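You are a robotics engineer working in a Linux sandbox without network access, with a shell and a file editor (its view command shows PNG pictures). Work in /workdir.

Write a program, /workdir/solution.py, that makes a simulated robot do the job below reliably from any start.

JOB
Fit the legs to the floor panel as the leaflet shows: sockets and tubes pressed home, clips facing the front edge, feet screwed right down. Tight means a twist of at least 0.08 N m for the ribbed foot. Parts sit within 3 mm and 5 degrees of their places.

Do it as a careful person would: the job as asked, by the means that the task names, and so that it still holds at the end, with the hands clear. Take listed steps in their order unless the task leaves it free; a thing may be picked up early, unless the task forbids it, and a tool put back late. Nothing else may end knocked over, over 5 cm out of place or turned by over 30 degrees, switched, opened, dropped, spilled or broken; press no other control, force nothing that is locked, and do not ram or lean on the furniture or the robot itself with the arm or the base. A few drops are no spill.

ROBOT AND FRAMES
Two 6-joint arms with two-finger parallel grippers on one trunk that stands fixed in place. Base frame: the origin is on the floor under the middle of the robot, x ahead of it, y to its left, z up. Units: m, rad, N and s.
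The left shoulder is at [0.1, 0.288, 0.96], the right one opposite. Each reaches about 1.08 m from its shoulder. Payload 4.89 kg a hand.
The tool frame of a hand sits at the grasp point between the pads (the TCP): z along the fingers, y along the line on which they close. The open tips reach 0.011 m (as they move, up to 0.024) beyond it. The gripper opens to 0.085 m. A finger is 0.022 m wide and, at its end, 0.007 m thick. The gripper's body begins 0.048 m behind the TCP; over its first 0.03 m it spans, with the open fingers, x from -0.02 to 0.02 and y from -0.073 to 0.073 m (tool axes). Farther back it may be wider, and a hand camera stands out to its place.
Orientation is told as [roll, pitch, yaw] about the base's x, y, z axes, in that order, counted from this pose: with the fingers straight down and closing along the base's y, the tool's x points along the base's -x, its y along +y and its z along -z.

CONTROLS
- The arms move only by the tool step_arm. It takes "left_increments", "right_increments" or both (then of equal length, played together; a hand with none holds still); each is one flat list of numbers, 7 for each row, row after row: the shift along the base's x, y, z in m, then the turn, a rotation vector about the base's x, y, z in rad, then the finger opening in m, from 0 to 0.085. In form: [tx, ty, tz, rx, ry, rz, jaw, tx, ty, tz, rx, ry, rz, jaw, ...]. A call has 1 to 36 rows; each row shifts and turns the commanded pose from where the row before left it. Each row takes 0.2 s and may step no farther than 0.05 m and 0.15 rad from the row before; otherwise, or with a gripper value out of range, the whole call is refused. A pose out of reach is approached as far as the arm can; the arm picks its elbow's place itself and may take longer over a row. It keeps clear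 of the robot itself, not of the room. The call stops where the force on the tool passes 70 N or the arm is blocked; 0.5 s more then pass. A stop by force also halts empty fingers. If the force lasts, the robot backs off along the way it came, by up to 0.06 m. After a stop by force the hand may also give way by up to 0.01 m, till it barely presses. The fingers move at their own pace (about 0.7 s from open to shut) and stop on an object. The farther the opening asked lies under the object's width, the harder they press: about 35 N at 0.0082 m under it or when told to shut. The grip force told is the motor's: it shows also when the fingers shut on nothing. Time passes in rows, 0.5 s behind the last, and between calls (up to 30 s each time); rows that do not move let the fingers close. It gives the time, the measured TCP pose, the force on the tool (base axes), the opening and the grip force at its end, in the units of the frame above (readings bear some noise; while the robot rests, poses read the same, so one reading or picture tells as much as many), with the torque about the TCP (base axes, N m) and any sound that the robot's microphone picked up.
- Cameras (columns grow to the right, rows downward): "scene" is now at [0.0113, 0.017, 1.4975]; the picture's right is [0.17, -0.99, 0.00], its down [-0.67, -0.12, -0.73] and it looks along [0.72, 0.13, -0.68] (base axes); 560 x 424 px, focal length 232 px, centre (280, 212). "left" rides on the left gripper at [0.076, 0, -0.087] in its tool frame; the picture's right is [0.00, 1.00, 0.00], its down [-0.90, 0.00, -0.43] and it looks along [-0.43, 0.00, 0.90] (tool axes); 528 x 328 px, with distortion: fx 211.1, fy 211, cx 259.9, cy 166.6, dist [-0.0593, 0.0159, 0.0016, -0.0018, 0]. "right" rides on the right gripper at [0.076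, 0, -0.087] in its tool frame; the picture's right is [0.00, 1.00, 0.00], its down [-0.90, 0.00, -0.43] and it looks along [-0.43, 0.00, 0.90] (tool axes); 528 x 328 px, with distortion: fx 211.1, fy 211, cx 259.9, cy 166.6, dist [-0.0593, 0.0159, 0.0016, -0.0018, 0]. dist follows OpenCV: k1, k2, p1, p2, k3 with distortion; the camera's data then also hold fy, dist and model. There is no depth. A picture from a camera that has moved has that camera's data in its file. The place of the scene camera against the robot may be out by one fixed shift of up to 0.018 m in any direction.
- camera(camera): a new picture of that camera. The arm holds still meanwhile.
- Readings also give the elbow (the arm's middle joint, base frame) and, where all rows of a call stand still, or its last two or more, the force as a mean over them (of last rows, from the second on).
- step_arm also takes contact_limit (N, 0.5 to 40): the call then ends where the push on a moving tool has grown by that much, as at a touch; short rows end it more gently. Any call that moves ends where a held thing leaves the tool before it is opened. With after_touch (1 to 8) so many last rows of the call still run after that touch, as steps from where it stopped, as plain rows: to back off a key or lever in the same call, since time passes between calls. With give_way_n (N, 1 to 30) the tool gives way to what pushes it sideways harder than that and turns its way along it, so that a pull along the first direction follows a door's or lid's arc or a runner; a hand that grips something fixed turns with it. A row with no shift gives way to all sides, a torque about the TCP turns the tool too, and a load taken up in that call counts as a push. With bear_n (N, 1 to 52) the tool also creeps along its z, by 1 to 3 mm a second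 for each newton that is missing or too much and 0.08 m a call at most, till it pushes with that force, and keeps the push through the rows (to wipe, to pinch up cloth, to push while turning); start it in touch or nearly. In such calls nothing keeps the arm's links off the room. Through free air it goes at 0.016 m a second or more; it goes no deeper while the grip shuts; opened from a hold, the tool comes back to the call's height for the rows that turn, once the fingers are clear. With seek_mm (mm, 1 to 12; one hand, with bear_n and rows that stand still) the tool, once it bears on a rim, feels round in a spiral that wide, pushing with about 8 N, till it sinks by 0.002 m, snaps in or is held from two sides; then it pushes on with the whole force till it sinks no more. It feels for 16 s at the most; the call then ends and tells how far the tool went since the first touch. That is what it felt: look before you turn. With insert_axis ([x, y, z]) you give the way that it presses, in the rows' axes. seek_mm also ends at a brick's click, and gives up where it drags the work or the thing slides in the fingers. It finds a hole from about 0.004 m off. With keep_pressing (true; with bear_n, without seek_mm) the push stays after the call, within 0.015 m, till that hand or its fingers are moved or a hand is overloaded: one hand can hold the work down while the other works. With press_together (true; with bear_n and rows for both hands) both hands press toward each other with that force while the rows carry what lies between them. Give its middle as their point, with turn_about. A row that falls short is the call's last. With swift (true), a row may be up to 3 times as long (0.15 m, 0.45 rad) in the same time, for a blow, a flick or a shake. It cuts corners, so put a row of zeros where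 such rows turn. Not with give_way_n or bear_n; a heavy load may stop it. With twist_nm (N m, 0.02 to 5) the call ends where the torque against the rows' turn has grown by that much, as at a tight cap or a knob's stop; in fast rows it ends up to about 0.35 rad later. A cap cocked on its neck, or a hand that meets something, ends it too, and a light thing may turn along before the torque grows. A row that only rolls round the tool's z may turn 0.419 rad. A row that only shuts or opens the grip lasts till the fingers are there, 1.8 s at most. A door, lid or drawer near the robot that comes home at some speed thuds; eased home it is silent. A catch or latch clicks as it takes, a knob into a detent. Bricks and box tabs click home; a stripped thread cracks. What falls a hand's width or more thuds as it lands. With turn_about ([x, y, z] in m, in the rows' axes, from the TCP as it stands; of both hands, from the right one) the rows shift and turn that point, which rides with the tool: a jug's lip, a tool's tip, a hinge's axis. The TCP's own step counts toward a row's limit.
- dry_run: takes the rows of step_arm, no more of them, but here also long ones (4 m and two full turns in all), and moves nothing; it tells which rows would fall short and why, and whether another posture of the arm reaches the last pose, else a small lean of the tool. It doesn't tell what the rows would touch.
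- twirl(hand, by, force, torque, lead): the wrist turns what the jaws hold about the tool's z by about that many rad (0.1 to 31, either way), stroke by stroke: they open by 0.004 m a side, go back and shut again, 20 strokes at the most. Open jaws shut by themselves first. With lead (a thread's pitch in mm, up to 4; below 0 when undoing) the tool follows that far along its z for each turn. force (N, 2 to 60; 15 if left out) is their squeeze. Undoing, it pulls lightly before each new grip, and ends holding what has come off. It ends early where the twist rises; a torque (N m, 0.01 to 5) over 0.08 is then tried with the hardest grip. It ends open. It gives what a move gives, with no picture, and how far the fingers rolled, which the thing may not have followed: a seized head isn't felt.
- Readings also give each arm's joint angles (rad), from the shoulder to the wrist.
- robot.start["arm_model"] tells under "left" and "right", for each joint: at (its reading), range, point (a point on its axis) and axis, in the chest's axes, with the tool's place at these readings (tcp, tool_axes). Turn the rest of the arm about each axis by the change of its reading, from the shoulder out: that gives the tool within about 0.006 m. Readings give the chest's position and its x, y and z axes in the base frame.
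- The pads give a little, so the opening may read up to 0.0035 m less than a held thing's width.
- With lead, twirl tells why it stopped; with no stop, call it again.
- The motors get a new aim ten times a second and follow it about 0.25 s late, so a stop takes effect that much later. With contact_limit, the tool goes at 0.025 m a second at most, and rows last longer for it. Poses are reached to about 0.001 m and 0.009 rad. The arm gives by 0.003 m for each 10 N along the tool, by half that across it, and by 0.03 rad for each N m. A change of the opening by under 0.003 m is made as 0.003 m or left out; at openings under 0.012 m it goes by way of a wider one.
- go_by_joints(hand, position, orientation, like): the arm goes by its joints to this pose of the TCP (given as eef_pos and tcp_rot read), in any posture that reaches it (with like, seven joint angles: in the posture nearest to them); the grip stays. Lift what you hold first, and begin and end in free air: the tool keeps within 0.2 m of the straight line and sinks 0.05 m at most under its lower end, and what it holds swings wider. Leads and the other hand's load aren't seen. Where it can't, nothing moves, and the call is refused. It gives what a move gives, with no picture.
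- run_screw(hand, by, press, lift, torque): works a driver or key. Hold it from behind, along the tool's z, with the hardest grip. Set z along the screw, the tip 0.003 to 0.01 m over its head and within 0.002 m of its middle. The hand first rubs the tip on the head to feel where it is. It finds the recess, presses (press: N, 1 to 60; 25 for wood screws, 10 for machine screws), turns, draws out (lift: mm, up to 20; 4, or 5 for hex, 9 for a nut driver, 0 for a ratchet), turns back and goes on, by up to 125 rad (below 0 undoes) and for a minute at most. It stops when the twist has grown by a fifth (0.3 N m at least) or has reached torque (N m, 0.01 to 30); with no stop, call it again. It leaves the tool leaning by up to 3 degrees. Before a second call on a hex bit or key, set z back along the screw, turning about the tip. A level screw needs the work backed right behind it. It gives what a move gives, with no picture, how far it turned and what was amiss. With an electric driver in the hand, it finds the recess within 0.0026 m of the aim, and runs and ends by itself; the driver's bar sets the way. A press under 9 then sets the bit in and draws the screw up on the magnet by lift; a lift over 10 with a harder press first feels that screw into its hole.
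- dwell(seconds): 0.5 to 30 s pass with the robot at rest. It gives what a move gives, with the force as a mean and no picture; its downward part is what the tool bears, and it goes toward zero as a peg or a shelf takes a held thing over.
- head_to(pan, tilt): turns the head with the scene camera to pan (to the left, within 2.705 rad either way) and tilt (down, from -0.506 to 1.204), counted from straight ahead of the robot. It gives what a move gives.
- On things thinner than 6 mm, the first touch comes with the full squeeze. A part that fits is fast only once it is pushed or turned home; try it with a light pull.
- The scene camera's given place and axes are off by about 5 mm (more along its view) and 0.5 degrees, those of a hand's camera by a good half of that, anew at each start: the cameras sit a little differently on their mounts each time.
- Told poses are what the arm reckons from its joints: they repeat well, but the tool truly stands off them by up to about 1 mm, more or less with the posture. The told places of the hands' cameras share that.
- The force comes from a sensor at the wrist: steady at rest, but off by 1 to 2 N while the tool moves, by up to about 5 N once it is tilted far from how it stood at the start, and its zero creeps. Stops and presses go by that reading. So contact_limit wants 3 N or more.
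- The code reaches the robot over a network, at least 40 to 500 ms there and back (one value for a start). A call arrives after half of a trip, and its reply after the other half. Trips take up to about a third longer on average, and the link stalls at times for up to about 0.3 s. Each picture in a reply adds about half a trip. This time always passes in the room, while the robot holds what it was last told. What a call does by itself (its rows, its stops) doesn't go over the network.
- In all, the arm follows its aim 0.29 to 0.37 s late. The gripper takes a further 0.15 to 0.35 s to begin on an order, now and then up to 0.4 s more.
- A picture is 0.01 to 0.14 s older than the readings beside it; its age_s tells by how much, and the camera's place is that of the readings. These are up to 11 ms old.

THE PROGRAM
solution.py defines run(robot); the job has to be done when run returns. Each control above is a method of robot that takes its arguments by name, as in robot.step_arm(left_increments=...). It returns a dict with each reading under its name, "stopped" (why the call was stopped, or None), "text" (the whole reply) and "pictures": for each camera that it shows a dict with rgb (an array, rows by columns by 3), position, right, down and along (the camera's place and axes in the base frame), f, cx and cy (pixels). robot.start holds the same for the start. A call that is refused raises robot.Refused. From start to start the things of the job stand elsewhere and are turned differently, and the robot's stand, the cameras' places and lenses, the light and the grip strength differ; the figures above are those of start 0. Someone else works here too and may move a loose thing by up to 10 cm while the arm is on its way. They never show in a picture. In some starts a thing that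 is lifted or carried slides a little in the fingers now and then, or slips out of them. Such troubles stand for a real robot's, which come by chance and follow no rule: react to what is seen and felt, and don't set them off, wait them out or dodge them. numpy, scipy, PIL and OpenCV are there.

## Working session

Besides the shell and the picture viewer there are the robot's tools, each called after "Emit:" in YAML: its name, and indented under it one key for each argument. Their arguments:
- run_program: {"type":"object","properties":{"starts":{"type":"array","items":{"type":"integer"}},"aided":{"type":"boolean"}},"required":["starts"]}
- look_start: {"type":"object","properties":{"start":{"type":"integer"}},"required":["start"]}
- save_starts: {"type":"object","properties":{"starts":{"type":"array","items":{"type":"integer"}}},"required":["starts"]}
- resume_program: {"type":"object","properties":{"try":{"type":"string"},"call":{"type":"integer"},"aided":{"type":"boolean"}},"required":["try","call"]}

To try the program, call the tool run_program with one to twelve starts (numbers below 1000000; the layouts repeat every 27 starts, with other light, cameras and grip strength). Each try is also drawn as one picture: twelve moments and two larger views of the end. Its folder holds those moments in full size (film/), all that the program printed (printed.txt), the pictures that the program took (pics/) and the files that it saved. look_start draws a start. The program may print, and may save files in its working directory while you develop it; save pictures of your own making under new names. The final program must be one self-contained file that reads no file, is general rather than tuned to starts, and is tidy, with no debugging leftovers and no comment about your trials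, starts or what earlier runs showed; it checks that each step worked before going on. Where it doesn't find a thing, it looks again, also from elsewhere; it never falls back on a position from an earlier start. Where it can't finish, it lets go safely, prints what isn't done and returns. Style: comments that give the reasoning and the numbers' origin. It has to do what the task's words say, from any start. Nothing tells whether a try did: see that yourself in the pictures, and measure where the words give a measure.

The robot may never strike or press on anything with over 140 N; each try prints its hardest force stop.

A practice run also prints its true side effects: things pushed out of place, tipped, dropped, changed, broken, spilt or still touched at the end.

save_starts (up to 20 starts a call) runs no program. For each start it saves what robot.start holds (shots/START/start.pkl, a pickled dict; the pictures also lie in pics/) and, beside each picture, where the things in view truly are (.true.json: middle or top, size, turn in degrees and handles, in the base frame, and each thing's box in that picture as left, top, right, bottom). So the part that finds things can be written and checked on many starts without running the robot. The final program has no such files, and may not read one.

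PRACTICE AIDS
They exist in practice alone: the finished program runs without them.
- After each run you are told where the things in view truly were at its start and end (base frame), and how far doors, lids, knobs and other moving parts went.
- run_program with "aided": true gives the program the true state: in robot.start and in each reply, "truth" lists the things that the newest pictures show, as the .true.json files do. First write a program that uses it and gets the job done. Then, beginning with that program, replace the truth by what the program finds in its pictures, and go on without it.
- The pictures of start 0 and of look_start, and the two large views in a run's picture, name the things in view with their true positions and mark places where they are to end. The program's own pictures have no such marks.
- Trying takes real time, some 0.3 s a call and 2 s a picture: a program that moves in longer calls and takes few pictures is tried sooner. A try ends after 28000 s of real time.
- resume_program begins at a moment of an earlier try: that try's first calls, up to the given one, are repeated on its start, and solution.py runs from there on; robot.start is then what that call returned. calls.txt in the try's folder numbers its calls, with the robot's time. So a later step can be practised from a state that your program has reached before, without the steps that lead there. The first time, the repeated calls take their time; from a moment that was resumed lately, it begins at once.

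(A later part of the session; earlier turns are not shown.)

```bash
cd /workdir && cat src/20_arm.py
```

```text
# ---------------------------------------------------------------- the arms

FINGERS_DOWN = np.diag([-1.0, 1.0, -1.0])
PINCH = 0.012       # the pads take a part this far beyond the TCP, half way to the fingertips
REACH_SPARE = 0.013  # keeps the elbow bent by 20 degrees or more, where it still tracks well
WRIST_RADIUS = 0.06  # the wrist's housings, round the middles of their joints
ROLL_RANGE = 2.85   # of the last joint's 2.97


class Pose(namedtuple("Pose", "point heading lean")):
    """A hand's pose: where its pinch point is, its heading, and how far its fingers lean forward.

    The lean is about the line on which the jaws close, so the pads always stand upright and a
    leaning hand can hold an upright part. It is what gives the reach for the far places.
    """

    @property
    def axes(self):
        return Rotation.from_euler("xyz", [0, -self.lean, self.heading]).as_matrix() @ FINGERS_DOWN

    @property
    def tool(self):
        axes = self.axes
        return Body(self.point - PINCH * axes[:, 2], axes)

    def shifted(self, shift):
        return self._replace(point=self.point + shift)

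    def at_height(self, z):
        return self.shifted(UP * (z - self.point[2]))

    def toward(self, other, share):
        return Pose(*(a + share * (b - a) for a, b in zip(self, other)))


def tip_reach(jaw):
    """How far the fingertips stand beyond the TCP: they swing back as they open."""
    return np.interp(jaw, [0.032, 0.042, 0.054, 0.085], [0.024, 0.0228, 0.0206, 0.011])


def tips_at(point, heading, lean, jaw):
    """The pose that has the lowest edges of the fingertips on either side of the point."""
    pose = Pose(np.zeros(3), heading, lean)
    return pose.shifted(point - pose.tool.to_base([0.011 * np.sign(lean), 0, tip_reach(jaw)]))


def hand_skin(jaw):
    """Points on the outside of the fingers, the gripper and its camera, in the tool frame."""
    half, tip = jaw / 2, tip_reach(jaw)
    corners = [(0.011, half, tip), (0.011, half + 0.007, tip), (0.011, half + 0.009, tip - 0.012),
               (0.011, half + 0.013, tip - 0.025), (0.011, half + 0.020, tip - 0.037),
               (0.014, half + 0.029, tip - 0.050)]
    corners += [(0.02, y, z) for y in (0, 0.025, 0.05, 0.073) for z in (-0.048, -0.078)]
    points = [(i * x, j * y, z) for x, y, z in corners for i in (-1, 0, 1) for j in (-1, 1)]
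    points += [(x, y, z) for x, z in ((0.056, -0.094), (0.076, -0.085), (0.098, -0.074), (0.108, -0.1))
               for y in (-0.025, 0, 0.025)]
    return np.concatenate([points, ring(0.042, -0.09, 10), ring(0.045, -0.13, 10)])


class Arm:
    def __init__(self, robot, side):
        self.robot, self.side = robot, side
        self.reading = robot.start
        self.jaw = min(self.opening, 0.085)
        self.sounds = []
        self.load = None    # the held part, in the tool frame
        self.jaw_middle = []    # where along the tool's y the camera has seen held parts
        self.source = None  # the pose in which it was taken
        self.mount, self.tint = np.zeros(6), np.zeros(3)    # the camera's errors of place and of colour

        model = robot.start["arm_model"][side]
        point, axis = np.array(model["point"]), np.array(model["axis"])
        self.base = np.array(robot.start["chest position"]) + point[0]
        self.span = sum(np.linalg.norm(np.cross(point[j] - point[i], axis[1])) for i, j in ((1, 3), (3, 4)))
        wrist = point[5] + axis[5] * ((point[6] - point[5]) @ axis[5])
        self.wrist_aside = (wrist - point[0]) @ axis[1]
        self.wrist_ahead = np.linalg.norm(wrist - point[5])
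        self.hand_length = np.linalg.norm(model["tcp"] - wrist)

    # ---- readings

    @property
    def opening(self):
        return self.reading[self.side + "_opening"]

    @property
    def force(self):
        return np.array(self.reading[self.side + "_force"])

    @property
    def twist(self):
        return self.reading[self.side + "_moment"][2]

    @property
    def tool(self):
        axes = Rotation.from_euler("xyz", self.reading[self.side + "_tcp_rot"]).as_matrix() @ FINGERS_DOWN
        return Body(self.reading[self.side + "_eef_pos"], axes)

    @property
    def pose(self):
        tool = self.tool
        _, pitch, yaw = self.reading[self.side + "_tcp_rot"]
        bearing = self.bearing(tool)
        return Pose(tool.to_base([0, 0, PINCH]), bearing + wrap(yaw - bearing), -pitch)

    def look(self):
        picture = self.robot.camera(camera=self.side)["pictures"][self.side]
        return View(picture, self.tool, self.opening, self.mount, self.tint)

    def held(self, pose=None):
        """The held part in the base frame, now or with the hand at that pose."""
        tool = self.tool if pose is None else pose.tool
        return Part(self.load.kind, tool.to_base(self.load.origin), tool.axes @ self.load.axes)

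    def lower_end_at(self, pose, point):
        """That pose, shifted so that the lower end of the held part is at the point."""
        return pose.shifted(point - self.held(pose).lower_end)

    def hold(self, part):
        tool = self.tool
        self.load = Part(part.kind, tool.to_own(part.origin), tool.axes.T @ part.axes)

    # ---- reach

    def bearing(self, tool):
        """The heading of the plane in which the arm's two long links swing."""
        wrist = tool.to_base([0, 0, -self.hand_length]) - self.base
        return heading_of(wrist) - np.arcsin(self.wrist_aside / max(np.hypot(*wrist[:2]), 0.2))

    def joints(self, pose):
        """The middles of the three wrist joints, from the hand back to the forearm's end."""
        tool = pose.tool
        left = level(self.bearing(tool) + np.pi / 2)
        last = tool.to_base([0, 0, -self.hand_length])
        middle = last - self.wrist_ahead * unit(np.cross(tool.axes[:, 2], left))
        return np.array([last, middle, middle - self.wrist_aside * left])

    def spine(self, pose):
        """Points along the wrist and under the forearm, which rises from there to the elbow."""
        joints = self.joints(pose)
        back = unit(self.base - joints[2])
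        return np.vstack([joints, (joints[1:] + joints[:-1]) / 2, joints[2] + np.outer([0.07, 0.14, 0.21], back)])

    def reaches(self, pose, spare=REACH_SPARE):
        return (np.linalg.norm(self.joints(pose)[2] - self.base) < self.span - spare
                and abs(pose.heading - self.bearing(pose.tool)) < ROLL_RANGE)

    def within_reach(self, pose):
        """The pose, drawn in toward the arm's base as far as need be."""
        for _ in range(80):
            if self.reaches(pose, spare=0.006):
                break
            pose = pose.shifted(-0.004 * level(self.outward(pose.point)))
        return pose

    def outward(self, point):
        """The heading in which a lean gives the most reach at this point."""
        return heading_of(point - self.base)

    # ---- moves

    def run_rows(self, rows, **options):
        """Play the rows. Returns why they were stopped, or None."""
        for first in range(0, len(rows), 36):
            flat = [float(v) for row in rows[first:first + 36] for v in row]
            self.reading = self.robot.step_arm(**{self.side + "_increments": flat}, **options)
            self.jaw = flat[-1]
            self.sounds += re.findall("snap|pop", str(self.reading.get("heard")))
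            if self.reading["stopped"]:
                return self.reading["stopped"]
        return None

    def rows_through(self, poses, jaw=None, step=0.04, swing=0.13):
        jaw = self.jaw if jaw is None else jaw
        rows, start, last = [], self.pose, self.tool
        for goal in poses:
            count = int(max(np.linalg.norm(goal.point - start.point) / step,
                            np.hypot(goal.heading - start.heading, goal.lean - start.lean) / swing)) + 1
            for i in range(count):
                tool = start.toward(goal, (i + 1) / count).tool
                rows.append([*(tool.origin - last.origin),
                             *Rotation.from_matrix(tool.axes @ last.axes.T).as_rotvec(), jaw])
                last = tool
            start = goal
        return rows

    def go(self, *poses, jaw=None, step=0.04, within=0.002):
        """Move through free air, and make sure of having arrived."""
        for _ in range(4):
            stop = self.run_rows(self.rows_through(poses, jaw, step))
            if stop:
                raise Trouble("the %s arm was stopped: %s" % (self.side, stop))
            poses = poses[-1:]
            miss = np.linalg.norm(self.pose.point - poses[0].point)
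            if miss < within:
                return
        if miss > 0.003:
            raise Trouble("the %s arm fell %.0f mm short" % (self.side, 1000 * miss))

    def feel_to(self, pose, limit=4.0):
        """Move slowly to the pose, or to the first touch. Returns whether it touched."""
        free = self.force
        for _ in range(4):
            stop = self.run_rows(self.rows_through([pose], step=0.004), contact_limit=limit)
            if not stop:
                return False
            if "as much as was asked" not in stop:
                raise Trouble("the %s arm was stopped: %s" % (self.side, stop))
            # The sensor is off by up to 2 N in motion, so only a push that lasts at rest is a touch.
            if np.linalg.norm(self.force - free) > 1.5:
                break
        return True

    def set_jaws(self, jaw):
        self.run_rows([[0] * 6 + [jaw]])

    def nudge(self, shift):
        """Shift the commanded pose, then rest for three rows, which gives the force as a mean."""
        self.run_rows([[*shift, 0, 0, 0, self.jaw]] + [[0] * 6 + [self.jaw]] * 3)

    def weigh(self):
        """The force sensor's zero in the present pose."""
        self.nudge(np.zeros(3))
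        return self.force

    def bear(self, push, zero):
        """Bring the force on the tool toward a push straight down with no side load.

        The arm gives by 0.3 mm a newton along the tool and half that across it; the fingers add
        about half as much again. Returns the shift that was commanded.
        """
        axes = self.tool.axes
        give = axes @ np.diag([0.0002, 0.0002, 0.00045]) @ axes.T
        shift = give @ (self.force - zero - push * UP)
        self.nudge(shift)
        return shift
```

```bash
cd /workdir && cat src/30_vision.py
```

```text
# ---------------------------------------------------------------- the hand cameras

class View:
    """One picture of a hand camera, with the place it was taken from."""

    def __init__(self, picture, tool, opening, mount, tint):
        self.told = Body(picture["position"], np.array([picture[k] for k in ("right", "down", "along")]).T)
        self.lens = np.array([[picture["f"], 0, picture["cx"]], [0, picture["fy"], picture["cy"]], [0, 0, 1]])
        self.dist = np.array(picture["dist"], float)
        self.tool, self.opening = tool, opening
        self.rgb = cv2.GaussianBlur(picture["rgb"].astype(np.float32), (0, 0), 0.7)
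        self.log = np.log(self.rgb + 8)     # for ratios of colours, which shade leaves alone
        self.soft = np.sqrt(self.rgb) / 4   # for edges: lifts those in shade, but not the grain there
        self.correct(mount, tint)

    def correct(self, mount, tint):
        self.mount_as(mount)
        self.hand = self.cover([self.tool.to_base(piece) for piece in hand_pieces(self.opening)], grow=2)
        self.masks = {}
        # Against the panel's colour (the tint), black parts are under 0.6 times as bright, and the
        # grey and white ones about as bright, with a third more blue to their red.
        red, green, blue = np.moveaxis(np.float32(self.log - tint), -1, 0)
        self.coloured = {True: np.clip((-0.3 - green) / 0.2, 0, 1),
                         False: np.clip((green + 0.65) / 0.2, 0, 1) * np.clip((blue - red - 0.08) / 0.1, 0, 1)}

    def mount_as(self, mount):
        """Take the camera to sit off its told place by this shift and turn, in its own axes."""
        self.camera = Body(self.told.to_base(mount[:3]), self.told.axes @ turn(mount[3:]))

    def project(self, points):
        own = self.camera.to_own(points)
        depth = np.maximum(own[..., 2], 0.01)
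        x, y = (np.clip(own[..., i] / depth, -2, 2) for i in (0, 1))
        k1, k2, p1, p2, k3 = self.dist
        rr = x * x + y * y
        gain = 1 + rr * (k1 + rr * (k2 + rr * k3))
        bent = (x * gain + 2 * p1 * x * y + p2 * (rr + 2 * x * x), y * gain + p1 * (rr + 2 * y * y) + 2 * p2 * x * y)
        return np.stack(bent, axis=-1) * np.diag(self.lens)[:2] + self.lens[:2, 2]

    def rays(self, pixels):
        flat = cv2.undistortPoints(np.array(pixels, float).reshape(-1, 1, 2), self.lens, self.dist)[:, 0]
        return unit(np.column_stack([flat, np.ones(len(flat))])) @ self.camera.axes.T

    def on_level(self, pixels, z):
        rays = self.rays(pixels)
        return self.camera.origin + rays * ((z - self.camera.origin[2]) / rays[:, 2:])

    def pixel_size(self, point):
        return self.camera.to_own(point)[..., 2] / self.lens[0, 0]

    def cover(self, pieces, grow=0):
        """The pixels that these convex pieces cover."""
        mask = np.zeros(self.rgb.shape[:2], np.uint8)
        for corners in pieces:
            cv2.fillConvexPoly(mask, cv2.convexHull(np.int32(16 * self.project(corners))), 1, shift=4)
        return cv2.dilate(mask, np.ones((2 * grow + 1,) * 2, np.uint8))

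    def taken_by(self, parts):
        """The pixels that the hand and these parts take up."""
        key = tuple(parts)
        if key not in self.masks:
            self.masks[key] = self.hand | self.cover([piece for part in parts for piece in part.pieces()], grow=1)
        return self.masks[key]

    def free(self, pixels, hidden=None):
        """Which of the pixels lie in the picture and not in the hidden part of it."""
        return sample(self.hand if hidden is None else hidden, pixels, beyond=1) == 0


def sample(image, pixels, beyond=0):
    """The image's values at these pixels."""
    flat = np.float32(pixels).reshape(-1, 2)
    # OpenCV takes maps of under 32768 rows, so the list is folded.
    folded = np.resize(flat, (len(flat) // 256 + 1, 256, 2))
    values = cv2.remap(image, folded, None, cv2.INTER_LINEAR if image.dtype == np.float32 else cv2.INTER_NEAREST,
                       borderMode=cv2.BORDER_CONSTANT, borderValue=(beyond,) * 3)
    return values.reshape(-1, *image.shape[2:])[:len(flat)].reshape(*np.shape(pixels)[:-1], *image.shape[2:])


def box_corners(box):
    return np.array(list(product(*np.transpose(box))))


def hand_pieces(opening):
    """The hand as its own camera sees it: a pad and a linkage on each side, and the palm."""
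    half, tip = opening / 2, tip_reach(opening)
    pad = box_corners([[-0.011, half + 0.001, tip - 0.04], [0.011, half + 0.008, tip]])
    knuckle = box_corners([[-0.011, half + 0.004, tip - 0.05], [0.011, half + 0.019, tip - 0.036]])
    root = box_corners([[-0.018, 0.012, -0.07], [0.018, half + 0.03, tip - 0.06]])
    finger = [np.concatenate([pad, knuckle]), np.concatenate([knuckle, root])]
    palm = box_corners([[-0.02, -0.04, -0.07], [0.02, 0.04, -0.055]])
    return [palm] + [piece * [1, side, 1] for piece in finger for side in (-1, 1)]


# ---------------------------------------------------------------- finding the panel

LABEL = np.array([[-0.1, y, 0] for y in (-0.042, -0.038, 0.038, 0.042)])  # the blue ends of FRONT


def dark_spots(view):
    """The middle (pixels) and the longer width of each small dark spot on a reddish ground."""
    red = view.rgb[..., 0]
    ground = cv2.morphologyEx(red, cv2.MORPH_CLOSE, np.ones((31, 31), np.uint8))
    # A hole's wall has about half the face's brightness, so its edge is at three quarters.
    count, labels, boxes, middles = cv2.connectedComponentsWithStats(np.uint8(red < 0.7 * ground))
    spots = []
    for label in range(1, count):
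        left, top, width, height, area = boxes[label]
        if area < 10 or max(width, height) > 30:
            continue
        rows, columns = np.nonzero(labels[top:top + height, left:left + width] == label)
        short, long = 4 * np.sqrt(np.linalg.eigvalsh(np.cov(rows, columns)) + 1e-6)
        around = middles[label] + ring(long / 2 + 3, 0, 12)[:, :2]
        colour = sample(view.log, around)
        if (area > 0.9 * np.pi * short * long / 4 and short > 0.3 * long and view.free(around).all()
                and np.ptp(colour[:, 0]) < 0.5 and (colour[:, 0] - colour[:, 2]).min() > 0.1):
            spots.append((*middles[label], long))
    return np.reshape(spots, (-1, 3))


def match_holes(view, spots, panel, within):
    """Pairs of a hole's index and the spot that shows it."""
    pairs = []
    for index, hole in enumerate(panel.to_base(HOLES)):
        size = view.pixel_size(hole)
        for spot in spots:
            if (np.hypot(*(spot[:2] - view.project(hole))) * size < within
                    and 0.7 < spot[2] * size / (2 * HOLE_RADIUS) < 1.6):
                pairs.append((index, spot[:2]))
    return pairs


def find_panel(view):
    """The panel, from a view of its blue label and of three holes or more; None without that.

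    Any two spots are tried as the front holes. Their known spacing gives the panel's height.
    """
    spots = dark_spots(view)
    spacing = HOLES[3, 1] - HOLES[2, 1]
    for right, left in permutations(spots[:, :2], 2):
        a, b = view.on_level([right, left], view.camera.origin[2] - 1) - view.camera.origin
        depth = spacing / np.linalg.norm(b - a)
        panel = Body(np.zeros(3), turn(UP * (heading_of(b - a) - np.pi / 2)))
        panel.origin = view.camera.origin + depth * a - panel.axes @ HOLES[2]
        colour = sample(view.log, view.project(panel.to_base(LABEL)))
        if np.median(colour[:, 2] - colour[:, 0]) > 0.2 and len(match_holes(view, spots, panel, 0.008)) >= 3:
            return panel
    return None


def tint_of(views, panel):
    """The panel's colour in these views, as a reference for the camera's exposure and colour cast."""
    face = panel.to_base(list(product(np.linspace(-0.05, 0.05, 5), np.linspace(-0.1, 0.1, 9), [0])))
    colours = [sample(view.log, view.project(face))[view.free(view.project(face))] for view in views]
    return np.median(np.concatenate(colours), axis=0)


def calibrate(views, panel):
    """Fit the panel's place and each camera's mount to the holes seen in these views of each hand.

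    The mounts are told to about 3 mm and 0.3 degrees, and a socket has to be set within 1 mm.
    Returns the panel and the mounts.
    """
    sightings = [(hand, view, *pair) for hand, own in enumerate(views) for view in own
                 for pair in match_holes(view, dark_spots(view), panel, 0.015)]
    spread = np.tile([0.003, 0.003, 0.004, 0.006, 0.006, 0.006], len(views))

    def unpack(x):
        return (Body(panel.origin + 0.01 * x[:3], panel.axes @ turn(UP * 0.01 * x[3])),
                (x[4:] * spread).reshape(-1, 6))

    def misses(x):
        body, mounts = unpack(x)
        errors = [x[4:]]
        for hand, view, index, pixel in sightings:
            view.mount_as(mounts[hand])
            hole = body.to_base(HOLES[index])
            # A third of a pixel for the spot, and 0.4 mm for where the arm truly stands.
            errors.append((view.project(hole) - pixel) / np.hypot(0.3, 0.0004 / view.pixel_size(hole)))
        return np.concatenate(errors)

    fit = least_squares(misses, np.zeros(4 + len(spread)), loss="cauchy", f_scale=2.0)
    calibrate.info = (len(sightings), np.sqrt(np.mean(misses(fit.x)[len(spread):] ** 2)), fit)
    return unpack(fit.x)


# ---------------------------------------------------------------- finding the parts

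EDGE = 0.1          # a clear edge: a step of a thirtieth of the range, several times the grain
SHOWN = 0.5         # the share of an outline that has to be in view
FOUND = 0.58        # the score from which an outline is taken for the part
Outline = namedtuple("Outline", "points pixels normals inner")


def trace(view, corners, spacing):
    """Evenly spaced points round the outline of a convex piece, with their pixels and normals."""
    own = view.camera.to_own(corners)
    flat = np.float32(own[:, :2] / np.maximum(own[:, 2:], 0.01))
    loop = cv2.convexHull(flat, returnPoints=False)[:, 0]
    loop = np.append(loop, loop[0])
    along = np.append(0, np.cumsum(np.linalg.norm(np.diff(flat[loop], axis=0), axis=1))) * view.lens[0, 0]
    stops = np.linspace(0, along[-1], int(np.clip(along[-1] / spacing, 8, 150)), endpoint=False)
    points = np.column_stack([np.interp(stops, along, corners[loop, i]) for i in range(3)])
    pixels = view.project(points)
    normals = unit((np.roll(pixels, -1, axis=0) - np.roll(pixels, 1, axis=0)) @ [[0, -1], [1, 0]] + 1e-9)
    return points, pixels, normals


def outline(view, part, spacing=2.5):
    """Where the part's edges should lie in the view: its silhouette, and the inner ring on its end."""
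    pieces = part.pieces()
    if part.kind is CLIP and part.tilt < UPRIGHT:
        # A clip's upright walls fade into their own shadow. Its top faces stand out.
        pieces = [corners[(own := part.to_own(corners)[:, 2]) > own.mean()] for corners in pieces]
    whole = view.cover(pieces)
    loops = []
    for corners in pieces:
        points, pixels, normals = trace(view, corners, spacing)
        outer = sample(whole, pixels + 1.5 * normals) == 0
        loops.append((points[outer], pixels[outer], normals[outer], np.zeros(outer.sum(), bool)))
    ends = {1: 0, -1: -part.length} if len(part.kind.steps) == 1 else {1: 0}
    for way, z in ends.items():
        if part.kind.bore and way * unit(part.to_own(view.camera.origin) - UP * z)[2] > 0.3:
            points, pixels, normals = trace(view, part.to_base(ring(part.kind.bore, z, 32)), spacing)
            loops.append((points, pixels, normals, np.ones(len(points), bool)))
    return Outline(*map(np.concatenate, zip(*loops)))


def edge_sense(kind, step):
    """The change of colour to expect across the kind's edge: from dark to light for the black ones."""
    return np.full(3, 1 / 3) if kind.black else unit(step + 1e-6) / np.sqrt(3)


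def hidden_by(view, part, others):
    """What is no use for the part's silhouette (all other things) and for its inner ring (nearer ones)."""
    nearer = [other for other in others if view.pixel_size(other.origin) < view.pixel_size(part.origin)]
    return view.taken_by(others), view.taken_by(nearer)


def visible(view, line, hidden, pixels):
    return np.where(line.inner, view.free(pixels, hidden[1]), view.free(pixels + line.normals, hidden[0]))


def tally(view, part, hidden, shifts=np.zeros((1, 3))):
    """For each shift of the part, the share of its outline that matches and the share that can be seen."""
    line = outline(view, part, spacing=4)
    pixels = view.project(line.points + shifts[:, None])
    steps = np.diff([sample(view.soft, pixels + way * line.normals) for way in (-4, -1.3, 1.3, 4)], axis=0)
    within, across, without = (steps * edge_sense(part.kind, steps[1])).sum(axis=-1)
    # It has to be the edge itself, not the flank of a stronger one beside it.
    match = np.clip(across / (1.5 * np.maximum(EDGE, np.maximum(within, without))), 0, 1)
    # Inside a clip's ring lies the ground, so its colour is taken from outside that edge.
    side = np.where(line.inner & (part.kind is CLIP), 1.0, -1.5)[:, None]
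    match *= 0.3 + 0.7 * sample(view.coloured[part.kind.black], pixels + side * line.normals)
    # Each direction of edge counts alike, or a tube's long sides would outvote its ends.
    alike = np.exp(8 * (line.normals @ line.normals.T - 1)) * (line.inner == line.inner[:, None])
    weights = 1 / alike.sum(axis=1)
    seen = visible(view, line, hidden, pixels) * weights / weights.sum()
    return (match * seen).sum(axis=1), seen.sum(axis=1)


def score(views, part, others=()):
    """The share of the outline that matches, over the views. Most of it has to show in one of them."""
    match, seen = np.array([tally(view, part, hidden_by(view, part, others)) for view in views])[..., 0].T
    return match.sum() / (seen.sum() + 1e-9) * min(1, seen.max() / SHOWN)


def refine(views, part, spread, frame=np.eye(3), others=(), reach=(5, 4, 3, 2, 2)):
    """Move the part's outline onto the nearest edges in the views, reaching so many pixels for them.

    The spread is how far its place may be off, along and about the frame's axes.
    """
    start, x = part, np.zeros(6)
    spread, hidden = np.array(spread), [hidden_by(view, part, others) for view in views]
    for width in reach:
        rows, misses, weights = [], [], []
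        for view, masks in zip(views, hidden):
            line = outline(view, part)
            points, pixels, normals, inner = (field[visible(view, line, masks, line.pixels)] for field in line)
            if not len(points):
                continue
            offsets = np.arange(-width - 1, width + 1.01, 0.25)
            profile = sample(view.soft, pixels[:, None] + offsets[:, None] * normals[:, None])
            steps, offsets = profile[:, 8:] - profile[:, :-8], offsets[5:-5]
            steps = (steps * edge_sense(part.kind, steps)).sum(axis=-1)
            peaks = (steps[:, 1:-1] >= steps[:, :-2]) & (steps[:, 1:-1] >= steps[:, 2:])
            merit = np.minimum(steps[:, 1:-1], 3 * EDGE) * peaks * np.exp(-(offsets / width) ** 2)
            misses.append(offsets[merit.argmax(axis=1)])
            weights.append(np.clip(merit.max(axis=1) / EDGE - 0.4, 0, 1))
            moves = [*frame.T, *(np.cross(axis, points - part.middle) for axis in frame.T)]
            slopes = [((view.project(points + 1e-4 * move) - pixels) * normals).sum(axis=1) / 1e-4 for move in moves]
            # Blur moves all of an edge outward or inward alike, so each may swell by a third of a pixel.
            rows.append(np.column_stack([np.transpose(slopes) * spread, 0.3 * inner, 0.3 * ~inner]))
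        if not rows:
            break
        rows, misses, weights = map(np.concatenate, (rows, misses, weights))
        change = np.zeros(8)
        for scale in (width, width / 2, width / 4, width / 4):
            trusted = rows.T * weights / (1 + ((misses - rows @ change) / scale) ** 2)
            change = np.linalg.solve(trusted @ rows + np.eye(8), trusted @ misses - np.append(x, [0, 0]))
        x += change[:6]
        part = start.moved(frame @ (x * spread)[:3], frame @ (x * spread)[3:])
    return part


def proposals(view, template, origins, hidden):
    """Scores and copies of the template at the best of these origins, one for each 4 cm square.

    Within a square the silhouette hardly changes, so it is drawn once and slid about.
    """
    fits = cv2.dilate(view.coloured[template.kind.black], np.ones((3, 3))) * (hidden == 0)
    probes = template.skin()[::5] - template.origin
    origins = origins[unit(view.camera.to_own(origins))[:, 2] > 0.8]   # well inside the picture
    origins = origins[sample(fits, view.project(origins[:, None] + probes)).mean(axis=1) > 0.4]
    squares = np.floor(origins[:, :2] / 0.04) @ [1, 1000]
    for square in np.unique(squares):
        near = origins[squares == square]
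        part = Part(template.kind, near.mean(axis=0), template.axes)
        match, seen = tally(view, part, [hidden, hidden], near - part.origin)
        scores = match / np.maximum(seen, SHOWN)
        yield scores.max(), Part(part.kind, near[scores.argmax()], part.axes)


def band_up(views, part):
    """The part, or a tube turned end for end if its grey band shows better that way."""
    if part.kind is not TUBE:
        return part

    def band(tube):
        steps = []
        for view in views:
            facing = TUBE.steps[0][0] * unit(tube.to_own(view.camera.origin) * [1, 1, 0])
            pixels = view.project(tube.to_base([facing - UP * depth for depth in (0.003, BAND, 2 * BAND)]))
            if view.free(pixels).all():
                steps.append(sample(view.log, pixels)[:, 1] @ [-0.5, 1, -0.5])
        return np.median(steps) if steps else 0.1

    return max(part, part.moved(0, np.pi * part.axes[:, 1]), key=band)


def find_parts(views, layouts, known, count):
    """Up to so many parts that are not among the known ones, best first.

    The layouts are pairs of a template and the origins at which it may be.
    """
    guesses = []
    for view in views:
        guesses += [guess for layout in layouts for guess in proposals(view, *layout, view.taken_by(known))]
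    guesses = [part for merit, part in sorted(guesses, key=lambda guess: -guess[0]) if merit > 0.4]
    found = []
    while len(found) < count:
        others = known + found
        guesses = [part for part in guesses if not any(part.overlaps(other) for other in others)]
        likely = sorted(guesses[:80], key=lambda part: -score(views, part, others))[:8]
        fitted = [refine(views, part, part.freedom(), part.frame(), others) for part in likely]
        best = max(fitted, key=lambda part: score(views, part, others), default=None)
        find_parts.info.append(0 if best is None else score(views, best, others))
        if best is None or score(views, best, others) < FOUND:
            break
        found.append(band_up(views, best))
    return found
find_parts.info = []


def follow(view, part, turns, shifts, spread, frame, others):
    """Find the part again, where it was or turned and shifted by one of these. None if it is gone."""
    hidden, guesses = hidden_by(view, part, others), []
    for rotation in turns:
        turned = part.moved(0, rotation)
        match, seen = tally(view, turned, hidden, shifts)
        scores = match / np.maximum(seen, SHOWN)
        guesses.append((scores.max(), turned.moved(shifts[scores.argmax()])))
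    stayed, moved = (refine([view], guess, spread, frame, others)
                     for guess in (part, max(guesses, key=lambda guess: guess[0])[1]))
    best = moved if score([view], moved, others) > score([view], stayed, others) + 0.05 else stayed
    follow.info = (score([view], stayed, others), score([view], moved, others), tally(view, best, hidden)[1][0])
    return best if score([view], best, others) >= FOUND else None
```

```bash
cd /workdir && cat src/40_bench.py
```

```text
# ---------------------------------------------------------------- the bench, and room to move on it

LEANS = DEG * np.array([0, 6, 10, 14, 18, 22, 26, 30])
CLEAR = 0.012       # kept between the moving hand and anything else
# What the waiting parts stand in or on, as boxes from their rims: two racks and a peg.
STANDS = {SOCKET: np.array([[-0.026, -0.048, -0.038], [0.026, 0.048, -0.026]]),
          FOOT: np.array([[-0.026, -0.048, -0.05], [0.026, 0.048, -0.026]]),
          TUBE: np.array([[-0.012, -0.012, -0.105], [0.012, 0.012, -0.081]])}


class Leg:
    def __init__(self, hole):
        self.hole = hole
        self.front = hole[0] < 0
        self.name = "%s %s" % ("front" if self.front else "rear", "left" if hole[1] > 0 else "right")
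        self.offset = np.zeros(3)   # where the working hand last found it, against the panel's fit
        self.parts = {}             # by kind
        self.sounds = []            # the snaps and pops since its last push fit was set in
        self.done = set()           # the kinds whose step has been finished and checked

    @property
    def snapped(self):
        return self.sounds[-1:] == ["snap"]


class Bench:
    """What is where, and how a hand can get at it."""

    def __init__(self, panel):
        self.panel = panel
        self.legs = [Leg(hole) for hole in HOLES]
        self.loose = []
        self.boxes = [BOARD, PANEL]     # in the panel's frame

    def seat(self, leg, height):
        return self.panel.to_base(leg.hole + UP * height) + leg.offset

    def height(self, leg, point):
        return point[2] - self.seat(leg, 0)[2]

    def parts(self, but=()):
        fitted = [part for leg in self.legs for part in leg.parts.values()]
        return [part for part in self.loose + fitted if part not in but]

    def add_stands(self):
        """Note the stands under the waiting parts. The kit is the same on both sides of the panel."""
        for part in self.loose:
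            if part.kind in STANDS:
                x, y, z = self.panel.to_own(part.origin)
                self.boxes += [STANDS[part.kind] + [x, side * y, z] for side in (-1, 1)]

    def ground(self, xy):
        """The height of the bench, the board or the panel at these places in the panel's frame."""
        z = np.full(len(xy), BOARD[0, 2])
        for box in (BOARD, PANEL):
            z[((xy > box[0, :2]) & (xy < box[1, :2])).all(axis=1)] = box[1, 2]
        return z

    def layouts(self, kind, low, high, fallen):
        """The ways in which a part may stand or lie in this region, each with its possible origins."""
        xy = np.stack(np.meshgrid(*(np.arange(a, b, 0.003) for a, b in zip(low, high))), axis=-1).reshape(-1, 2)
        layouts = []
        for roll, pitch in RESTS[kind] if fallen else [(0, 0)]:
            headings = 360 if kind is CLIP or pitch % 90 else 180 if pitch == 90 else 1
            for heading in range(0, headings, 15):
                axes = Rotation.from_euler("xyz", [roll, pitch, heading], degrees=True).as_matrix()
                template = Part(kind, np.zeros(3), axes)
                z = self.ground(xy) - template.skin()[:, 2].min() if fallen else np.full(len(xy), kind.stock)
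                layouts.append((template, self.panel.to_base(np.column_stack([xy, z]))))
        return layouts

    def clearance(self, points, but=()):
        own = self.panel.to_own(points)
        low, high = np.transpose(self.boxes, (1, 0, 2))
        gaps = [own[:, 2].min() - BOARD[0, 2], box_distance(own[:, None], (low, high)).min()]
        return min(gaps + [part.distance(points).min() for part in self.parts(but)])

    def room(self, arm, poses, skin, but=()):
        """The least gap that the hand (or these points of it) and the wrist keep in these poses."""
        hand = np.concatenate([pose.tool.to_base(skin) for pose in poses])
        wrist = np.concatenate([arm.spine(pose) for pose in poses])
        return min(self.clearance(hand, but), self.clearance(wrist) - WRIST_RADIUS)

    def route(self, arm, goal, jaw):
        """Up, across and down, at the lowest height at which the hand and its load pass everything."""
        start, skin = arm.pose, hand_skin(max(jaw, arm.opening) if arm.load is None else arm.opening)
        if arm.load is not None:
            skin = np.concatenate([skin, arm.load.skin()])
        if (gap_xy(start.point, goal.point) < 0.01
                and np.hypot(start.heading - goal.heading, start.lean - goal.lean) < 0.1):
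            return [goal]
        for z in max(start.point[2], goal.point[2]) + np.arange(0, 0.25, 0.01):
            a, b = start.at_height(z), goal.at_height(z)
            way = [arm.within_reach(a.toward(b, share)) for share in np.linspace(0, 1, 25)]
            if self.room(arm, way, skin) > CLEAR:
                break
        return way[::6] + [goal]

    def stances(self, arm, point, lean, rise, jaw, but, headings):
        """A cost for each heading in which the hand can come down on the point; inf where it can't."""
        skin, costs = hand_skin(jaw), []
        for heading in headings:
            pose = Pose(point, heading, lean)
            if not (arm.reaches(pose) and arm.reaches(pose.shifted(UP * rise), spare=0.007)):
                costs.append(np.inf)
                continue
            # The fingertips may come closer to the ground than the rest of the hand to anything.
            points = pose.tool.to_base(skin)
            room = min(self.room(arm, [pose], skin[points[:, 2] > point[2] - 0.003], but),
                       self.clearance(points + UP * 0.003, but) + 0.004)
            costs.append(np.inf if room < 0.003 else
                         100 * max(0.0, CLEAR - room) + 0.1 * abs(heading - arm.bearing(pose.tool)))
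        return np.array(costs)

    def stance_over(self, arms, leg, height, jaw):
        """An arm, and a pose in which its empty hand can work on the top of the leg."""
        point = self.seat(leg, height)
        for lean, arm in product(LEANS, sorted(arms, key=lambda arm: gap_xy(point, arm.base))):
            headings = arm.outward(point) + DEG * np.arange(-90, 91, 10)
            costs = self.stances(arm, point, lean, 0.03, jaw, list(leg.parts.values()), headings)
            if np.isfinite(costs.min()):
                return arm, Pose(point, headings[costs.argmin()], lean)
        raise Trouble("no hand can get at the %s leg" % leg.name)

    def stance_beside(self, arms, leg):
        """An arm, a pose in which it grips the tube between the clip and the foot, and one to start from."""
        point, skin, best = self.seat(leg, 0.078), hand_skin(0.046), (0.003, None)
        for arm, lean, aside in product(arms, DEG * np.array([55, 50, 60]), DEG * np.arange(-110, 111, 10)):
            grip = Pose(point, arm.outward(point) + aside, lean)
            back = grip.shifted(-0.06 * level(grip.heading))
            way = [grip, grip.toward(back, 0.5)] + [back.shifted(UP * z) for z in (0, 0.03, 0.06, 0.09)]
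            if all(arm.reaches(pose) for pose in way):
                merit = min(self.room(arm, way, skin, [leg.parts[TUBE]]), 0.01) - 0.001 * abs(aside)
                best = max(best, (merit, (arm, grip, back)), key=lambda option: option[0])
        if best[1] is None:
            raise Trouble("no hand can get at the %s tube from the side" % leg.name)
        return best[1]

    def plan(self, arms, part, leg):
        """The arm and the hand's poses for taking the part and for putting it in its place."""
        kind, jaw = part.kind, open_for(part)
        source = part.to_base([0, 0, -kind.pinch])
        target = self.seat(leg, kind.home + LET_GO[kind] - kind.pinch)
        over = kind.mouth + part.length + 0.015 - kind.home - LET_GO[kind]
        but = [part] + list(leg.parts.values())
        best = (np.inf, None)
        for arm in arms:
            for lean in LEANS:
                extra = 4 * lean
                if extra > best[0]:
                    break
                if kind is CLIP:
                    # The fingers go on the ring's sides, clear of the plate, from either end.
                    askew = np.tile(DEG * np.arange(-30, 31, 10), 5)
                    takes = part.heading + np.repeat(np.pi * np.arange(-2, 3), 7) + askew
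                    turns = wrap(self.panel.heading + np.pi - part.heading) + 2 * np.pi * np.arange(-1, 2)
                    take = self.stances(arm, source, lean, 0.05, jaw, [part], takes) + 0.5 * abs(askew)
                    pairs = [(take[i] + self.stances(arm, target, lean, over, jaw, but, [takes[i] + by])[0],
                              takes[i], takes[i] + by) for i in np.flatnonzero(np.isfinite(take)) for by in turns]
                else:
                    takes, puts = (arm.outward(p) + DEG * np.arange(-90, 91, 10) for p in (source, target))
                    take = self.stances(arm, source, lean, 0.05, jaw, [part], takes)
                    put = self.stances(arm, target, lean, over, jaw, but, puts)
                    pairs = [(take.min() + put.min(), takes[take.argmin()], puts[put.argmin()])]
                for cost, a, b in pairs:
                    cost += extra + gap_xy(source, arm.base)
                    if cost < best[0]:
                        best = (cost, (arm, Pose(source, a, lean), Pose(target, b, lean)))
        if best[1] is None:
            raise Trouble("no arm can take the %s to the %s hole" % (kind.name, leg.name))
        return best[1]


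# How far over its home a part is let go. The palm meets the tube's end before a clip is quite down.
# A foot is let go short of its thread, which would pull a gripped one sideways.
LET_GO = {SOCKET: 0.0, TUBE: 0.0, CLIP: 0.0095, FOOT: THREAD + 0.002}


def open_for(part):
    return part.width + (0.012 if part.kind is CLIP else 0.02)
```

```bash
cd /workdir && cat src/50_job.py
```

```text
# ---------------------------------------------------------------- the job

COUNTS = {SOCKET: 4, FOOT: 4, TUBE: 4, CLIP: 2}     # the plainest to see come first
# Where to feel for an opening that was missed: twice on the aim, then on two rings round it.
PECKS = np.vstack([np.zeros((2, 3)), ring(0.0013, 0, 6), ring(0.0024, 0, 10)])


def plane(first, second, reach_first, reach_second, step):
    """Shifts on a grid along two directions."""
    grid = product(np.arange(*reach_first, step), np.arange(*reach_second, step))
    return np.array(list(grid)) @ [first, second]


class Job:
    def __init__(self, robot):
        self.arms = [Arm(robot, "left"), Arm(robot, "right")]
        self.bench = None

    # ---- getting about

    def park(self, arm):
        """Rest the hand in front of its own shoulder, short of the bench and well above it."""
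        rest = Pose(arm.base + [0.46, 0.12 * np.sign(arm.base[1]), 0.08], 0.0, 0.0)
        if np.linalg.norm(arm.pose.point - rest.point) > 0.02:
            arm.go(*([rest] if self.bench is None else self.bench.route(arm, rest, arm.jaw)), within=0.01)

    def travel(self, arm, goal, jaw=None, within=0.002):
        """Bring the hand to the goal, with the other one out of the way."""
        jaw = arm.jaw if jaw is None else jaw
        self.park(self.arms[arm is self.arms[0]])
        arm.go(*([goal] if self.bench is None else self.bench.route(arm, goal, jaw)), jaw=jaw, within=within)

    def look_from(self, arm, pose):
        self.travel(arm, arm.within_reach(pose), 0.085, within=0.01)
        return arm.look()

    def lift_off(self, arm, leg):
        top = max(part.origin[2] for part in leg.parts.values())
        arm.go(arm.within_reach(arm.pose.at_height(max(arm.pose.point[2], top + 0.04))), within=0.004)

    # ---- finding things

    def seek_panel(self):
        """Sweep the space in front of the robot, from the height of its rest, till the panel shows."""
        for ahead, aside in product((0.72, 0.6, 0.8), (0.2, 0.0, -0.2, 0.45, -0.45)):
            arm = self.arms[aside < 0]
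            panel = find_panel(self.look_from(arm, Pose(np.array([ahead, aside, arm.base[2] + 0.08]), 0.0, 0.0)))
            if panel is not None:
                return panel
        raise Trouble("the floor panel is nowhere to be seen")

    def survey(self):
        """Find the panel and the parts, and how the two cameras truly sit."""
        for arm in self.arms:
            self.park(arm)
        panel = self.seek_panel()
        self.bench = Bench(panel)
        # Two views of the kit on the hand's own side, then the holes from all round and at a lean,
        # which tells heights. All are well above the 0.087 m of a waiting tube.
        spots = [(-0.06, 0.31, 0.23, 0, 0), (0, 0.31, 0.18, -30, 0), (-0.03, 0.05, 0.22, 0, 0),
                 (-0.04, 0.12, 0.13, 115, 0), (-0.06, 0.12, 0.13, 0, 30), (-0.09, 0.12, 0.13, 0, -20),
                 (-0.04, 0.12, 0.13, -115, 0)]
        views = []
        for arm, side in zip(self.arms, (1, -1)):
            tag(self, "survey")
            views.append([self.look_from(arm, Pose(panel.to_base([x, side * y, z]),
                                                   panel.heading + side * heading * DEG, lean * DEG))
                          for x, y, z, heading, lean in spots])
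        self.bench.panel, mounts = calibrate(views, panel)
        for arm, own, mount in zip(self.arms, views, mounts):
            arm.mount, arm.tint = mount, tint_of(own, self.bench.panel)
            for view in own:
                view.correct(arm.mount, arm.tint)
        kit = views[0][:2] + views[1][:2]
        for kind, count in COUNTS.items():
            layouts = self.bench.layouts(kind, BOARD[0, :2] - 0.01, BOARD[1, :2] + 0.01, fallen=False)
            self.bench.loose += find_parts(kit, layouts, self.bench.loose, count)
        self.bench.add_stands()
        log_survey(self)

    def look_again(self, arm, part):
        """The loose part as the hand over it now sees it."""
        bench = self.bench
        turns = np.outer(DEG * np.arange(-30, 31, 10), UP) if part.kind is CLIP else [np.zeros(3)]
        shifts = plane(level(0), level(np.pi / 2), (-0.024, 0.025), (-0.024, 0.025), 0.002)
        tag(self, part.kind.name + "_near")
        found = follow(arm.look(), part, turns, shifts, part.freedom(), part.frame(), bench.parts([part]))
        log_part(self, arm, "near", found)
        bench.loose.remove(part)
        if found is None:
            raise Trouble("the %s is no longer where it was" % part.kind.name)
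        bench.loose.append(found)
        return found

    def look_in_hand(self, arm, view):
        """Find how the held part sits. It can only slide along the pads and turn between them."""
        part, across = arm.held(), arm.tool.axes[:, 1]
        frame = np.column_stack([np.cross(across, UP), across, UP])
        spread = [0.002, 0.0015, 0.002, 0.005, 0.03, 0.1 * (part.kind is CLIP)]
        shifts = plane(frame[:, 0], UP, (-0.012, 0.0125), (-0.018, 0.0065), 0.0015)
        behind = [other for other in self.bench.parts() if other.kind.black and part.kind.black]
        found = follow(view, part, np.outer(DEG * np.arange(-30, 31, 3), across), shifts, spread, frame, behind)
        log_part(self, arm, "held", found)
        if found is None:
            raise Trouble("the %s is not in the hand as it was taken" % part.kind.name)
        arm.hold(found)
        arm.jaw_middle.append(arm.load.origin[1])

    def look_at_leg(self, view, leg, part, others):
        """Find a part of the leg, or its hole, and take the leg to stand there."""
        shifts = plane(level(0), level(np.pi / 2), (-0.006, 0.0065), (-0.006, 0.0065), 0.001)
        found = follow(view, part, [np.zeros(3)], shifts, [0.002, 0.002, 0.0002, 0.005, 0.005, 0], np.eye(3), others)
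        log_part(self, None, "leg", found)
        if found is None:
            raise Trouble("the %s %s is not to be seen in its place" % (leg.name, part.kind.name))
        leg.offset[:2] += (found.origin - self.bench.seat(leg, 0))[:2]
        return found

    # ---- taking a part to its place

    def choose(self, kind, leg):
        """The loose part of this kind that is nearest to the leg."""
        if not any(part.kind is kind for part in self.bench.loose):
            raise Trouble("no %s is left to be seen" % kind.name)
        return min((part for part in self.bench.loose if part.kind is kind),
                   key=lambda part: gap_xy(part.origin, self.bench.seat(leg, 0)))

    def fetch(self, part, leg):
        """Take the part. Returns the arm, and its pose for putting the part in place."""
        jaw = open_for(part)
        # Someone may move it while the arm is on its way, so the grip waits for a look that finds no change.
        for _ in range(5):
            arm, take, put = self.bench.plan(self.arms, part, leg)
            self.travel(arm, take.shifted(UP * 0.045), jaw)
            before, part = part, self.look_again(arm, part)
            if np.linalg.norm(part.skin() - before.skin(), axis=1).max() < 0.004:
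                break
        take = take._replace(point=part.to_base([0, 0, -part.kind.pinch]))
        arm.go(take.shifted(UP * 0.03), within=0.0008)
        if arm.feel_to(take, limit=6):
            raise Trouble("the fingers met something on the way down to the %s" % part.kind.name)
        arm.set_jaws(0)
        if abs(arm.opening - part.width) > 0.003:
            raise Trouble("the jaws missed the %s" % part.kind.name)
        arm.hold(part)
        arm.source = arm.pose
        self.bench.loose.remove(part)
        arm.go(arm.pose.shifted(UP * 0.035), step=0.012)
        return arm, put

    def aim(self, arm, leg, put):
        """See the held part and its opening in one picture, in which the arm's own errors cancel.

        Returns the hand's pose that holds the part upright and, for a clip, facing the front.
        """
        bench, kind = self.bench, arm.load.kind
        # From here the camera sees the opening past a socket's flange or a clip's plate.
        ahead = {SOCKET: 0.012, CLIP: 0.04}.get(kind, 0) * level(put.heading)
        self.travel(arm, arm.within_reach(arm.lower_end_at(put, bench.seat(leg, kind.mouth + 0.065) + ahead)))
        tag(self, kind.name + "_held")
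        view = arm.look()
        self.look_in_hand(arm, view)
        under = {SOCKET: HOLE, TUBE: SOCKET}.get(kind, TUBE)
        self.look_at_leg(view, leg, Part(under, bench.seat(leg, kind.mouth)),
                         bench.parts([leg.parts.get(under)]) + [arm.held()])
        forward = arm.held(put).axes[:, 2] @ level(put.heading)
        if abs(forward) > 1.5 * DEG:    # less is within the error of seeing it
            put = put._replace(lean=put.lean + np.arcsin(forward))
        if kind is CLIP:
            put = put._replace(heading=put.heading + wrap(bench.panel.heading + np.pi - arm.held(put).heading))
        return put

    def insert(self, arm, leg, put):
        """Lower the held part into its place, as far as it goes freely. Returns the sensor's zero."""
        bench, kind = self.bench, arm.load.kind
        for count, aside in enumerate(PECKS):
            if count < 2:
                put = self.aim(arm, leg, put)
            goal = bench.seat(leg, kind.mouth + 0.004) + aside
            arm.go(arm.lower_end_at(put, goal + UP * 0.004), step=0.02)
            arm.nudge(goal - arm.held().lower_end)
            log(arm, "miss %s" % (1000 * (goal - arm.held().lower_end)).round(1))
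            zero = arm.force
            # The push fits go on till they meet their catch.
            rest = kind.home + LET_GO[kind] - 0.004 * kind.black
            touched = arm.feel_to(arm.pose.shifted(UP * (rest - bench.height(leg, arm.held().origin))))
            depth = kind.mouth - bench.height(leg, arm.held().lower_end)
            log(arm, "peck %d touched %s depth %.1f %s" % (count, touched, 1000 * depth, (arm.force - zero).round(1)))
            if not touched or depth > 0.004:
                return zero
            arm.nudge(UP * 0.008)
        raise Trouble("the %s does not go into its place" % kind.name)

    def place(self, kind, leg):
        arm, put = self.fetch(self.choose(kind, leg), leg)
        if kind.black:
            leg.sounds.clear()
        zero = self.insert(arm, leg, put)
        if kind is SOCKET:
            self.press(arm, leg, zero)
        leg.parts[kind] = Part(kind, self.bench.seat(leg, kind.home + THREAD * (kind is FOOT)),
                               turn(UP * arm.held().heading))
        arm.set_jaws(arm.load.width + 0.012)
        arm.load = None
        self.lift_off(arm, leg)

    # ---- pressing home

    def press(self, arm, leg, zero):
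        """Press straight down, harder and harder, till it snaps. Sockets take 19 N and tubes 15 N."""
        pushed = np.zeros(3)
        for push in (8, 14, 19, 23, 27, 31, 35):
            pushed += arm.bear(push, zero)
            if leg.snapped:
                break
        log(arm, "pressed %d %s" % (push, leg.sounds))
        arm.nudge(-pushed)

    def press_on_rim(self, leg, kind):
        """Press the socket or the tube home with the fingertips on its rim, where they cannot slip."""
        bench, jaw = self.bench, 2 * kind.bore - 0.004
        arm, pose = bench.stance_over(self.arms, leg, kind.home + 0.01, jaw)
        pose = tips_at(bench.seat(leg, kind.home), pose.heading, pose.lean, jaw)
        self.travel(arm, arm.within_reach(pose.shifted(UP * 0.03)), jaw)
        arm.go(pose.shifted(UP * 0.009), within=0.0008)
        zero = arm.weigh()
        if not arm.feel_to(pose.shifted(-UP * 0.006)):
            del leg.parts[kind]
            raise Trouble("the fingertips found no %s on the %s leg" % (kind.name, leg.name))
        log(arm, "rim %.1f" % (1000 * (arm.pose.point - pose.point)[2]))
        self.press(arm, leg, zero)
        log(arm, "rim after %.1f %s" % (1000 * (arm.pose.point - pose.point)[2], (arm.force - zero).round(1)))
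        arm.nudge(UP * 0.008)
        self.lift_off(arm, leg)
        if not leg.snapped:
            raise Trouble("the %s %s does not snap home" % (leg.name, kind.name))

    def press_from_side(self, leg):
        """Press the tube home again under its foot. A push on the foot does not do it."""
        arm, grip, back = self.bench.stance_beside(self.arms, leg)
        log(arm, "SIDE %s" % (grip,))
        self.travel(arm, back, 0.046)
        try:
            arm.go(grip, step=0.015, within=0.0007)
            zero = arm.weigh()
            arm.set_jaws(0)
            arm.weigh()
            self.press(arm, leg, zero)
        finally:
            arm.set_jaws(0.046)
            arm.go(back, step=0.015)
        arm.go(back.shifted(UP * 0.09))

    # ---- screwing a foot down

    def stroke_range(self, leg):
        """The arm, the least lean that leaves it a good stroke, and the headings between which that runs."""
        point = self.bench.seat(leg, FOOT.home + THREAD + 0.02)
        options = []
        for lean, arm in product(DEG * np.array([0, 10, 15, 20, 25]), self.arms):
            middle, ends = arm.outward(point), []
            for way in (0.05, -0.05):
                heading = middle
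                while (arm.reaches(Pose(point, heading + way, lean), spare=0.009)
                       and (lean == 0 or abs(heading - middle) < 1.3)):
                    heading += way
                ends.append(heading)
            merit = min(ends[0] - ends[1], 2.1) - 0.1 * lean - 0.01 * gap_xy(point, arm.base)
            options.append((merit, (arm, lean, *ends)))
        return max(options, key=lambda option: option[0])[1]

    def run_down(self, leg):
        """Spin the foot down with the fingertips resting on its top.

        A tube jumps out of its catch at 2.5 N sideways on the foot. A grip that is half a millimetre
        off gives that much, but fingertips that bear with 3 N slip first.
        """
        bench, jaw, push = self.bench, 0.036, 3.2
        arm, lean, first, last = self.stroke_range(leg)
        log(arm, "strokes %.2f %.2f %.2f" % (lean, first, last))

        def tips(height, heading):
            return tips_at(bench.seat(leg, height), heading, lean, jaw)

        def height():
            return (arm.pose.point - tips(0, 0).point)[2]

        def sweep(start, end, sink):
            count = int(abs(end - start) / (0.14 if lean else 0.3)) + 1
            tools = [tips(-sink * t, start + (end - start) * t).tool for t in np.linspace(0, 1, count + 1)]
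            return [[*(b.origin - a.origin), 0, 0, (end - start) / count, jaw] for a, b in zip(tools, tools[1:])]

        top = bench.height(leg, leg.parts[FOOT].origin)
        self.travel(arm, arm.within_reach(tips(top + 0.02, first)), jaw)
        arm.go(tips(top + 0.006, first), within=0.0007)
        zero = arm.weigh()
        if not arm.feel_to(tips(FOOT.home - 0.004, first), limit=3.5):
            del leg.parts[FOOT]
            raise Trouble("the fingertips found no foot on the %s leg" % leg.name)
        heights, rows = [height()], []
        home = heights[0] - (top - FOOT.home)
        log(arm, "top %.1f" % (1000 * (heights[0] - top)))
        full = PITCH * (first - last) / (2 * np.pi)
        for _ in range(int(THREAD / full) + 8):
            down = 0.0005 * (push - (arm.force - zero)[2])     # the hand gives half a millimetre a newton
            sink = np.clip(heights[-1] - home, 0, full)
            arm.run_rows(rows + [[0, 0, -down, 0, 0, 0, jaw]] + sweep(first, last, sink) + [[0] * 6 + [jaw]] * 2)
            heights.append(height())
            log(arm, "left %.1f sank %.1f %s %s" % (1000 * (heights[-1] - home), 1000 * (heights[-2] - heights[-1]), (arm.force - zero).round(1), leg.sounds))
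            if heights[-2] - home < 0.3 * full + 0.0003:
                break
            rows = ([[0, 0, 0.006, 0, 0, 0, jaw], [0] * 6 + [jaw]] + sweep(last, first, 0)
                    + [[0] * 6 + [jaw]] + [[0, 0, -0.003, 0, 0, 0, jaw]] * 2)
        arm.nudge(UP * 0.008)
        leg.parts[FOOT] = Part(FOOT, bench.seat(leg, FOOT.home + max(heights[-1] - home, 0)))

    def tighten(self, leg):
        """Grip the foot and turn it on in small steps. Returns whether the twist rose well over 0.08 N m."""
        bench, jaw = self.bench, 2 * FOOT.steps[0][0] + 0.014
        arm, lean, first, last = self.stroke_range(leg)
        foot = leg.parts[FOOT]
        grip = Pose(foot.to_base([0, 0, -FOOT.pinch]), (first + last) / 2 + 0.2, lean)
        self.travel(arm, grip.shifted(UP * 0.028), jaw)
        arm.go(grip, step=0.015, within=0.001)
        tag(self, "foot_low")
        foot = self.look_at_leg(arm.look(), leg, foot, [])
        # The jaws centre what they hold, so the parts held so far show where the camera sees their middle.
        grip = grip._replace(point=foot.to_base([0, 0, -FOOT.pinch]) - np.median(arm.jaw_middle) * arm.tool.axes[:, 1])
        for _ in range(4):
            off = (grip.point - arm.pose.point) @ arm.tool.axes[:, 1]
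            log(arm, "off %.2f (middle %.2f)" % (1000 * off, 1000 * np.median(arm.jaw_middle)))
            if abs(off) < 0.00025:
                break
            arm.nudge(UP * 0.004)
            arm.nudge(grip.point - arm.pose.point)
        no_twist, tight = arm.twist, False
        zero = arm.force
        arm.set_jaws(0)
        log(arm, "gripped %s %s" % (((arm.force - zero) @ arm.tool.axes).round(1), leg.sounds))
        for _ in range(14):
            if tight or not leg.snapped:
                break
            arm.run_rows([[0, 0, 0, 0, 0, -0.03, 0]])
            tight = arm.twist - no_twist > 0.15
            log(arm, "twist %.2f %s" % (arm.twist - no_twist, ((arm.force - zero) @ arm.tool.axes).round(1)))
        arm.set_jaws(jaw)
        self.lift_off(arm, leg)
        log(arm, "tight %s %s" % (tight, leg.sounds))
        return tight

    def screw_home(self, leg):
        """A loose tube only turns with its foot, so it is pressed home again whenever it has popped."""
        tight, down = False, False
        for _ in range(10):
            if not down:
                self.run_down(leg)
            if not leg.snapped:
                self.press_from_side(leg)
            if leg.snapped and not tight:
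                tight = self.tighten(leg)
            down = tight or not leg.snapped
            if tight and leg.snapped:
                return
        raise Trouble("the %s foot does not come tight" % leg.name)

    # ---- the order of work

    def fit(self, kind, leg):
        for arm in self.arms:
            arm.sounds = leg.sounds
        if kind not in leg.parts:
            self.place(kind, leg)
        if kind is FOOT:
            self.screw_home(leg)
        elif not leg.snapped:
            self.press_on_rim(leg, SOCKET if kind is SOCKET else TUBE)
        leg.done.add(kind)
        log_leg(self, leg)

    def recover(self):
        """After a trouble: get the hands empty and clear, and see where the parts are now."""
        recover_by_truth(self)

    def run(self):
        self.survey()
        for kind, leg in product(KINDS, self.bench.legs):
            under = {TUBE: SOCKET, CLIP: TUBE, FOOT: TUBE}.get(kind)
            if kind is CLIP and not leg.front or under and under not in leg.done:
                continue
            for _ in range(3):
                try:
                    print(kind.name, leg.name)
                    self.fit(kind, leg)
                    break
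                except Trouble as trouble:
                    print("TROUBLE", trouble)
                    self.recover()
        finish_debug(self)
        for arm in self.arms:
            self.park(arm)


def run(robot):
    Job(robot).run()
```

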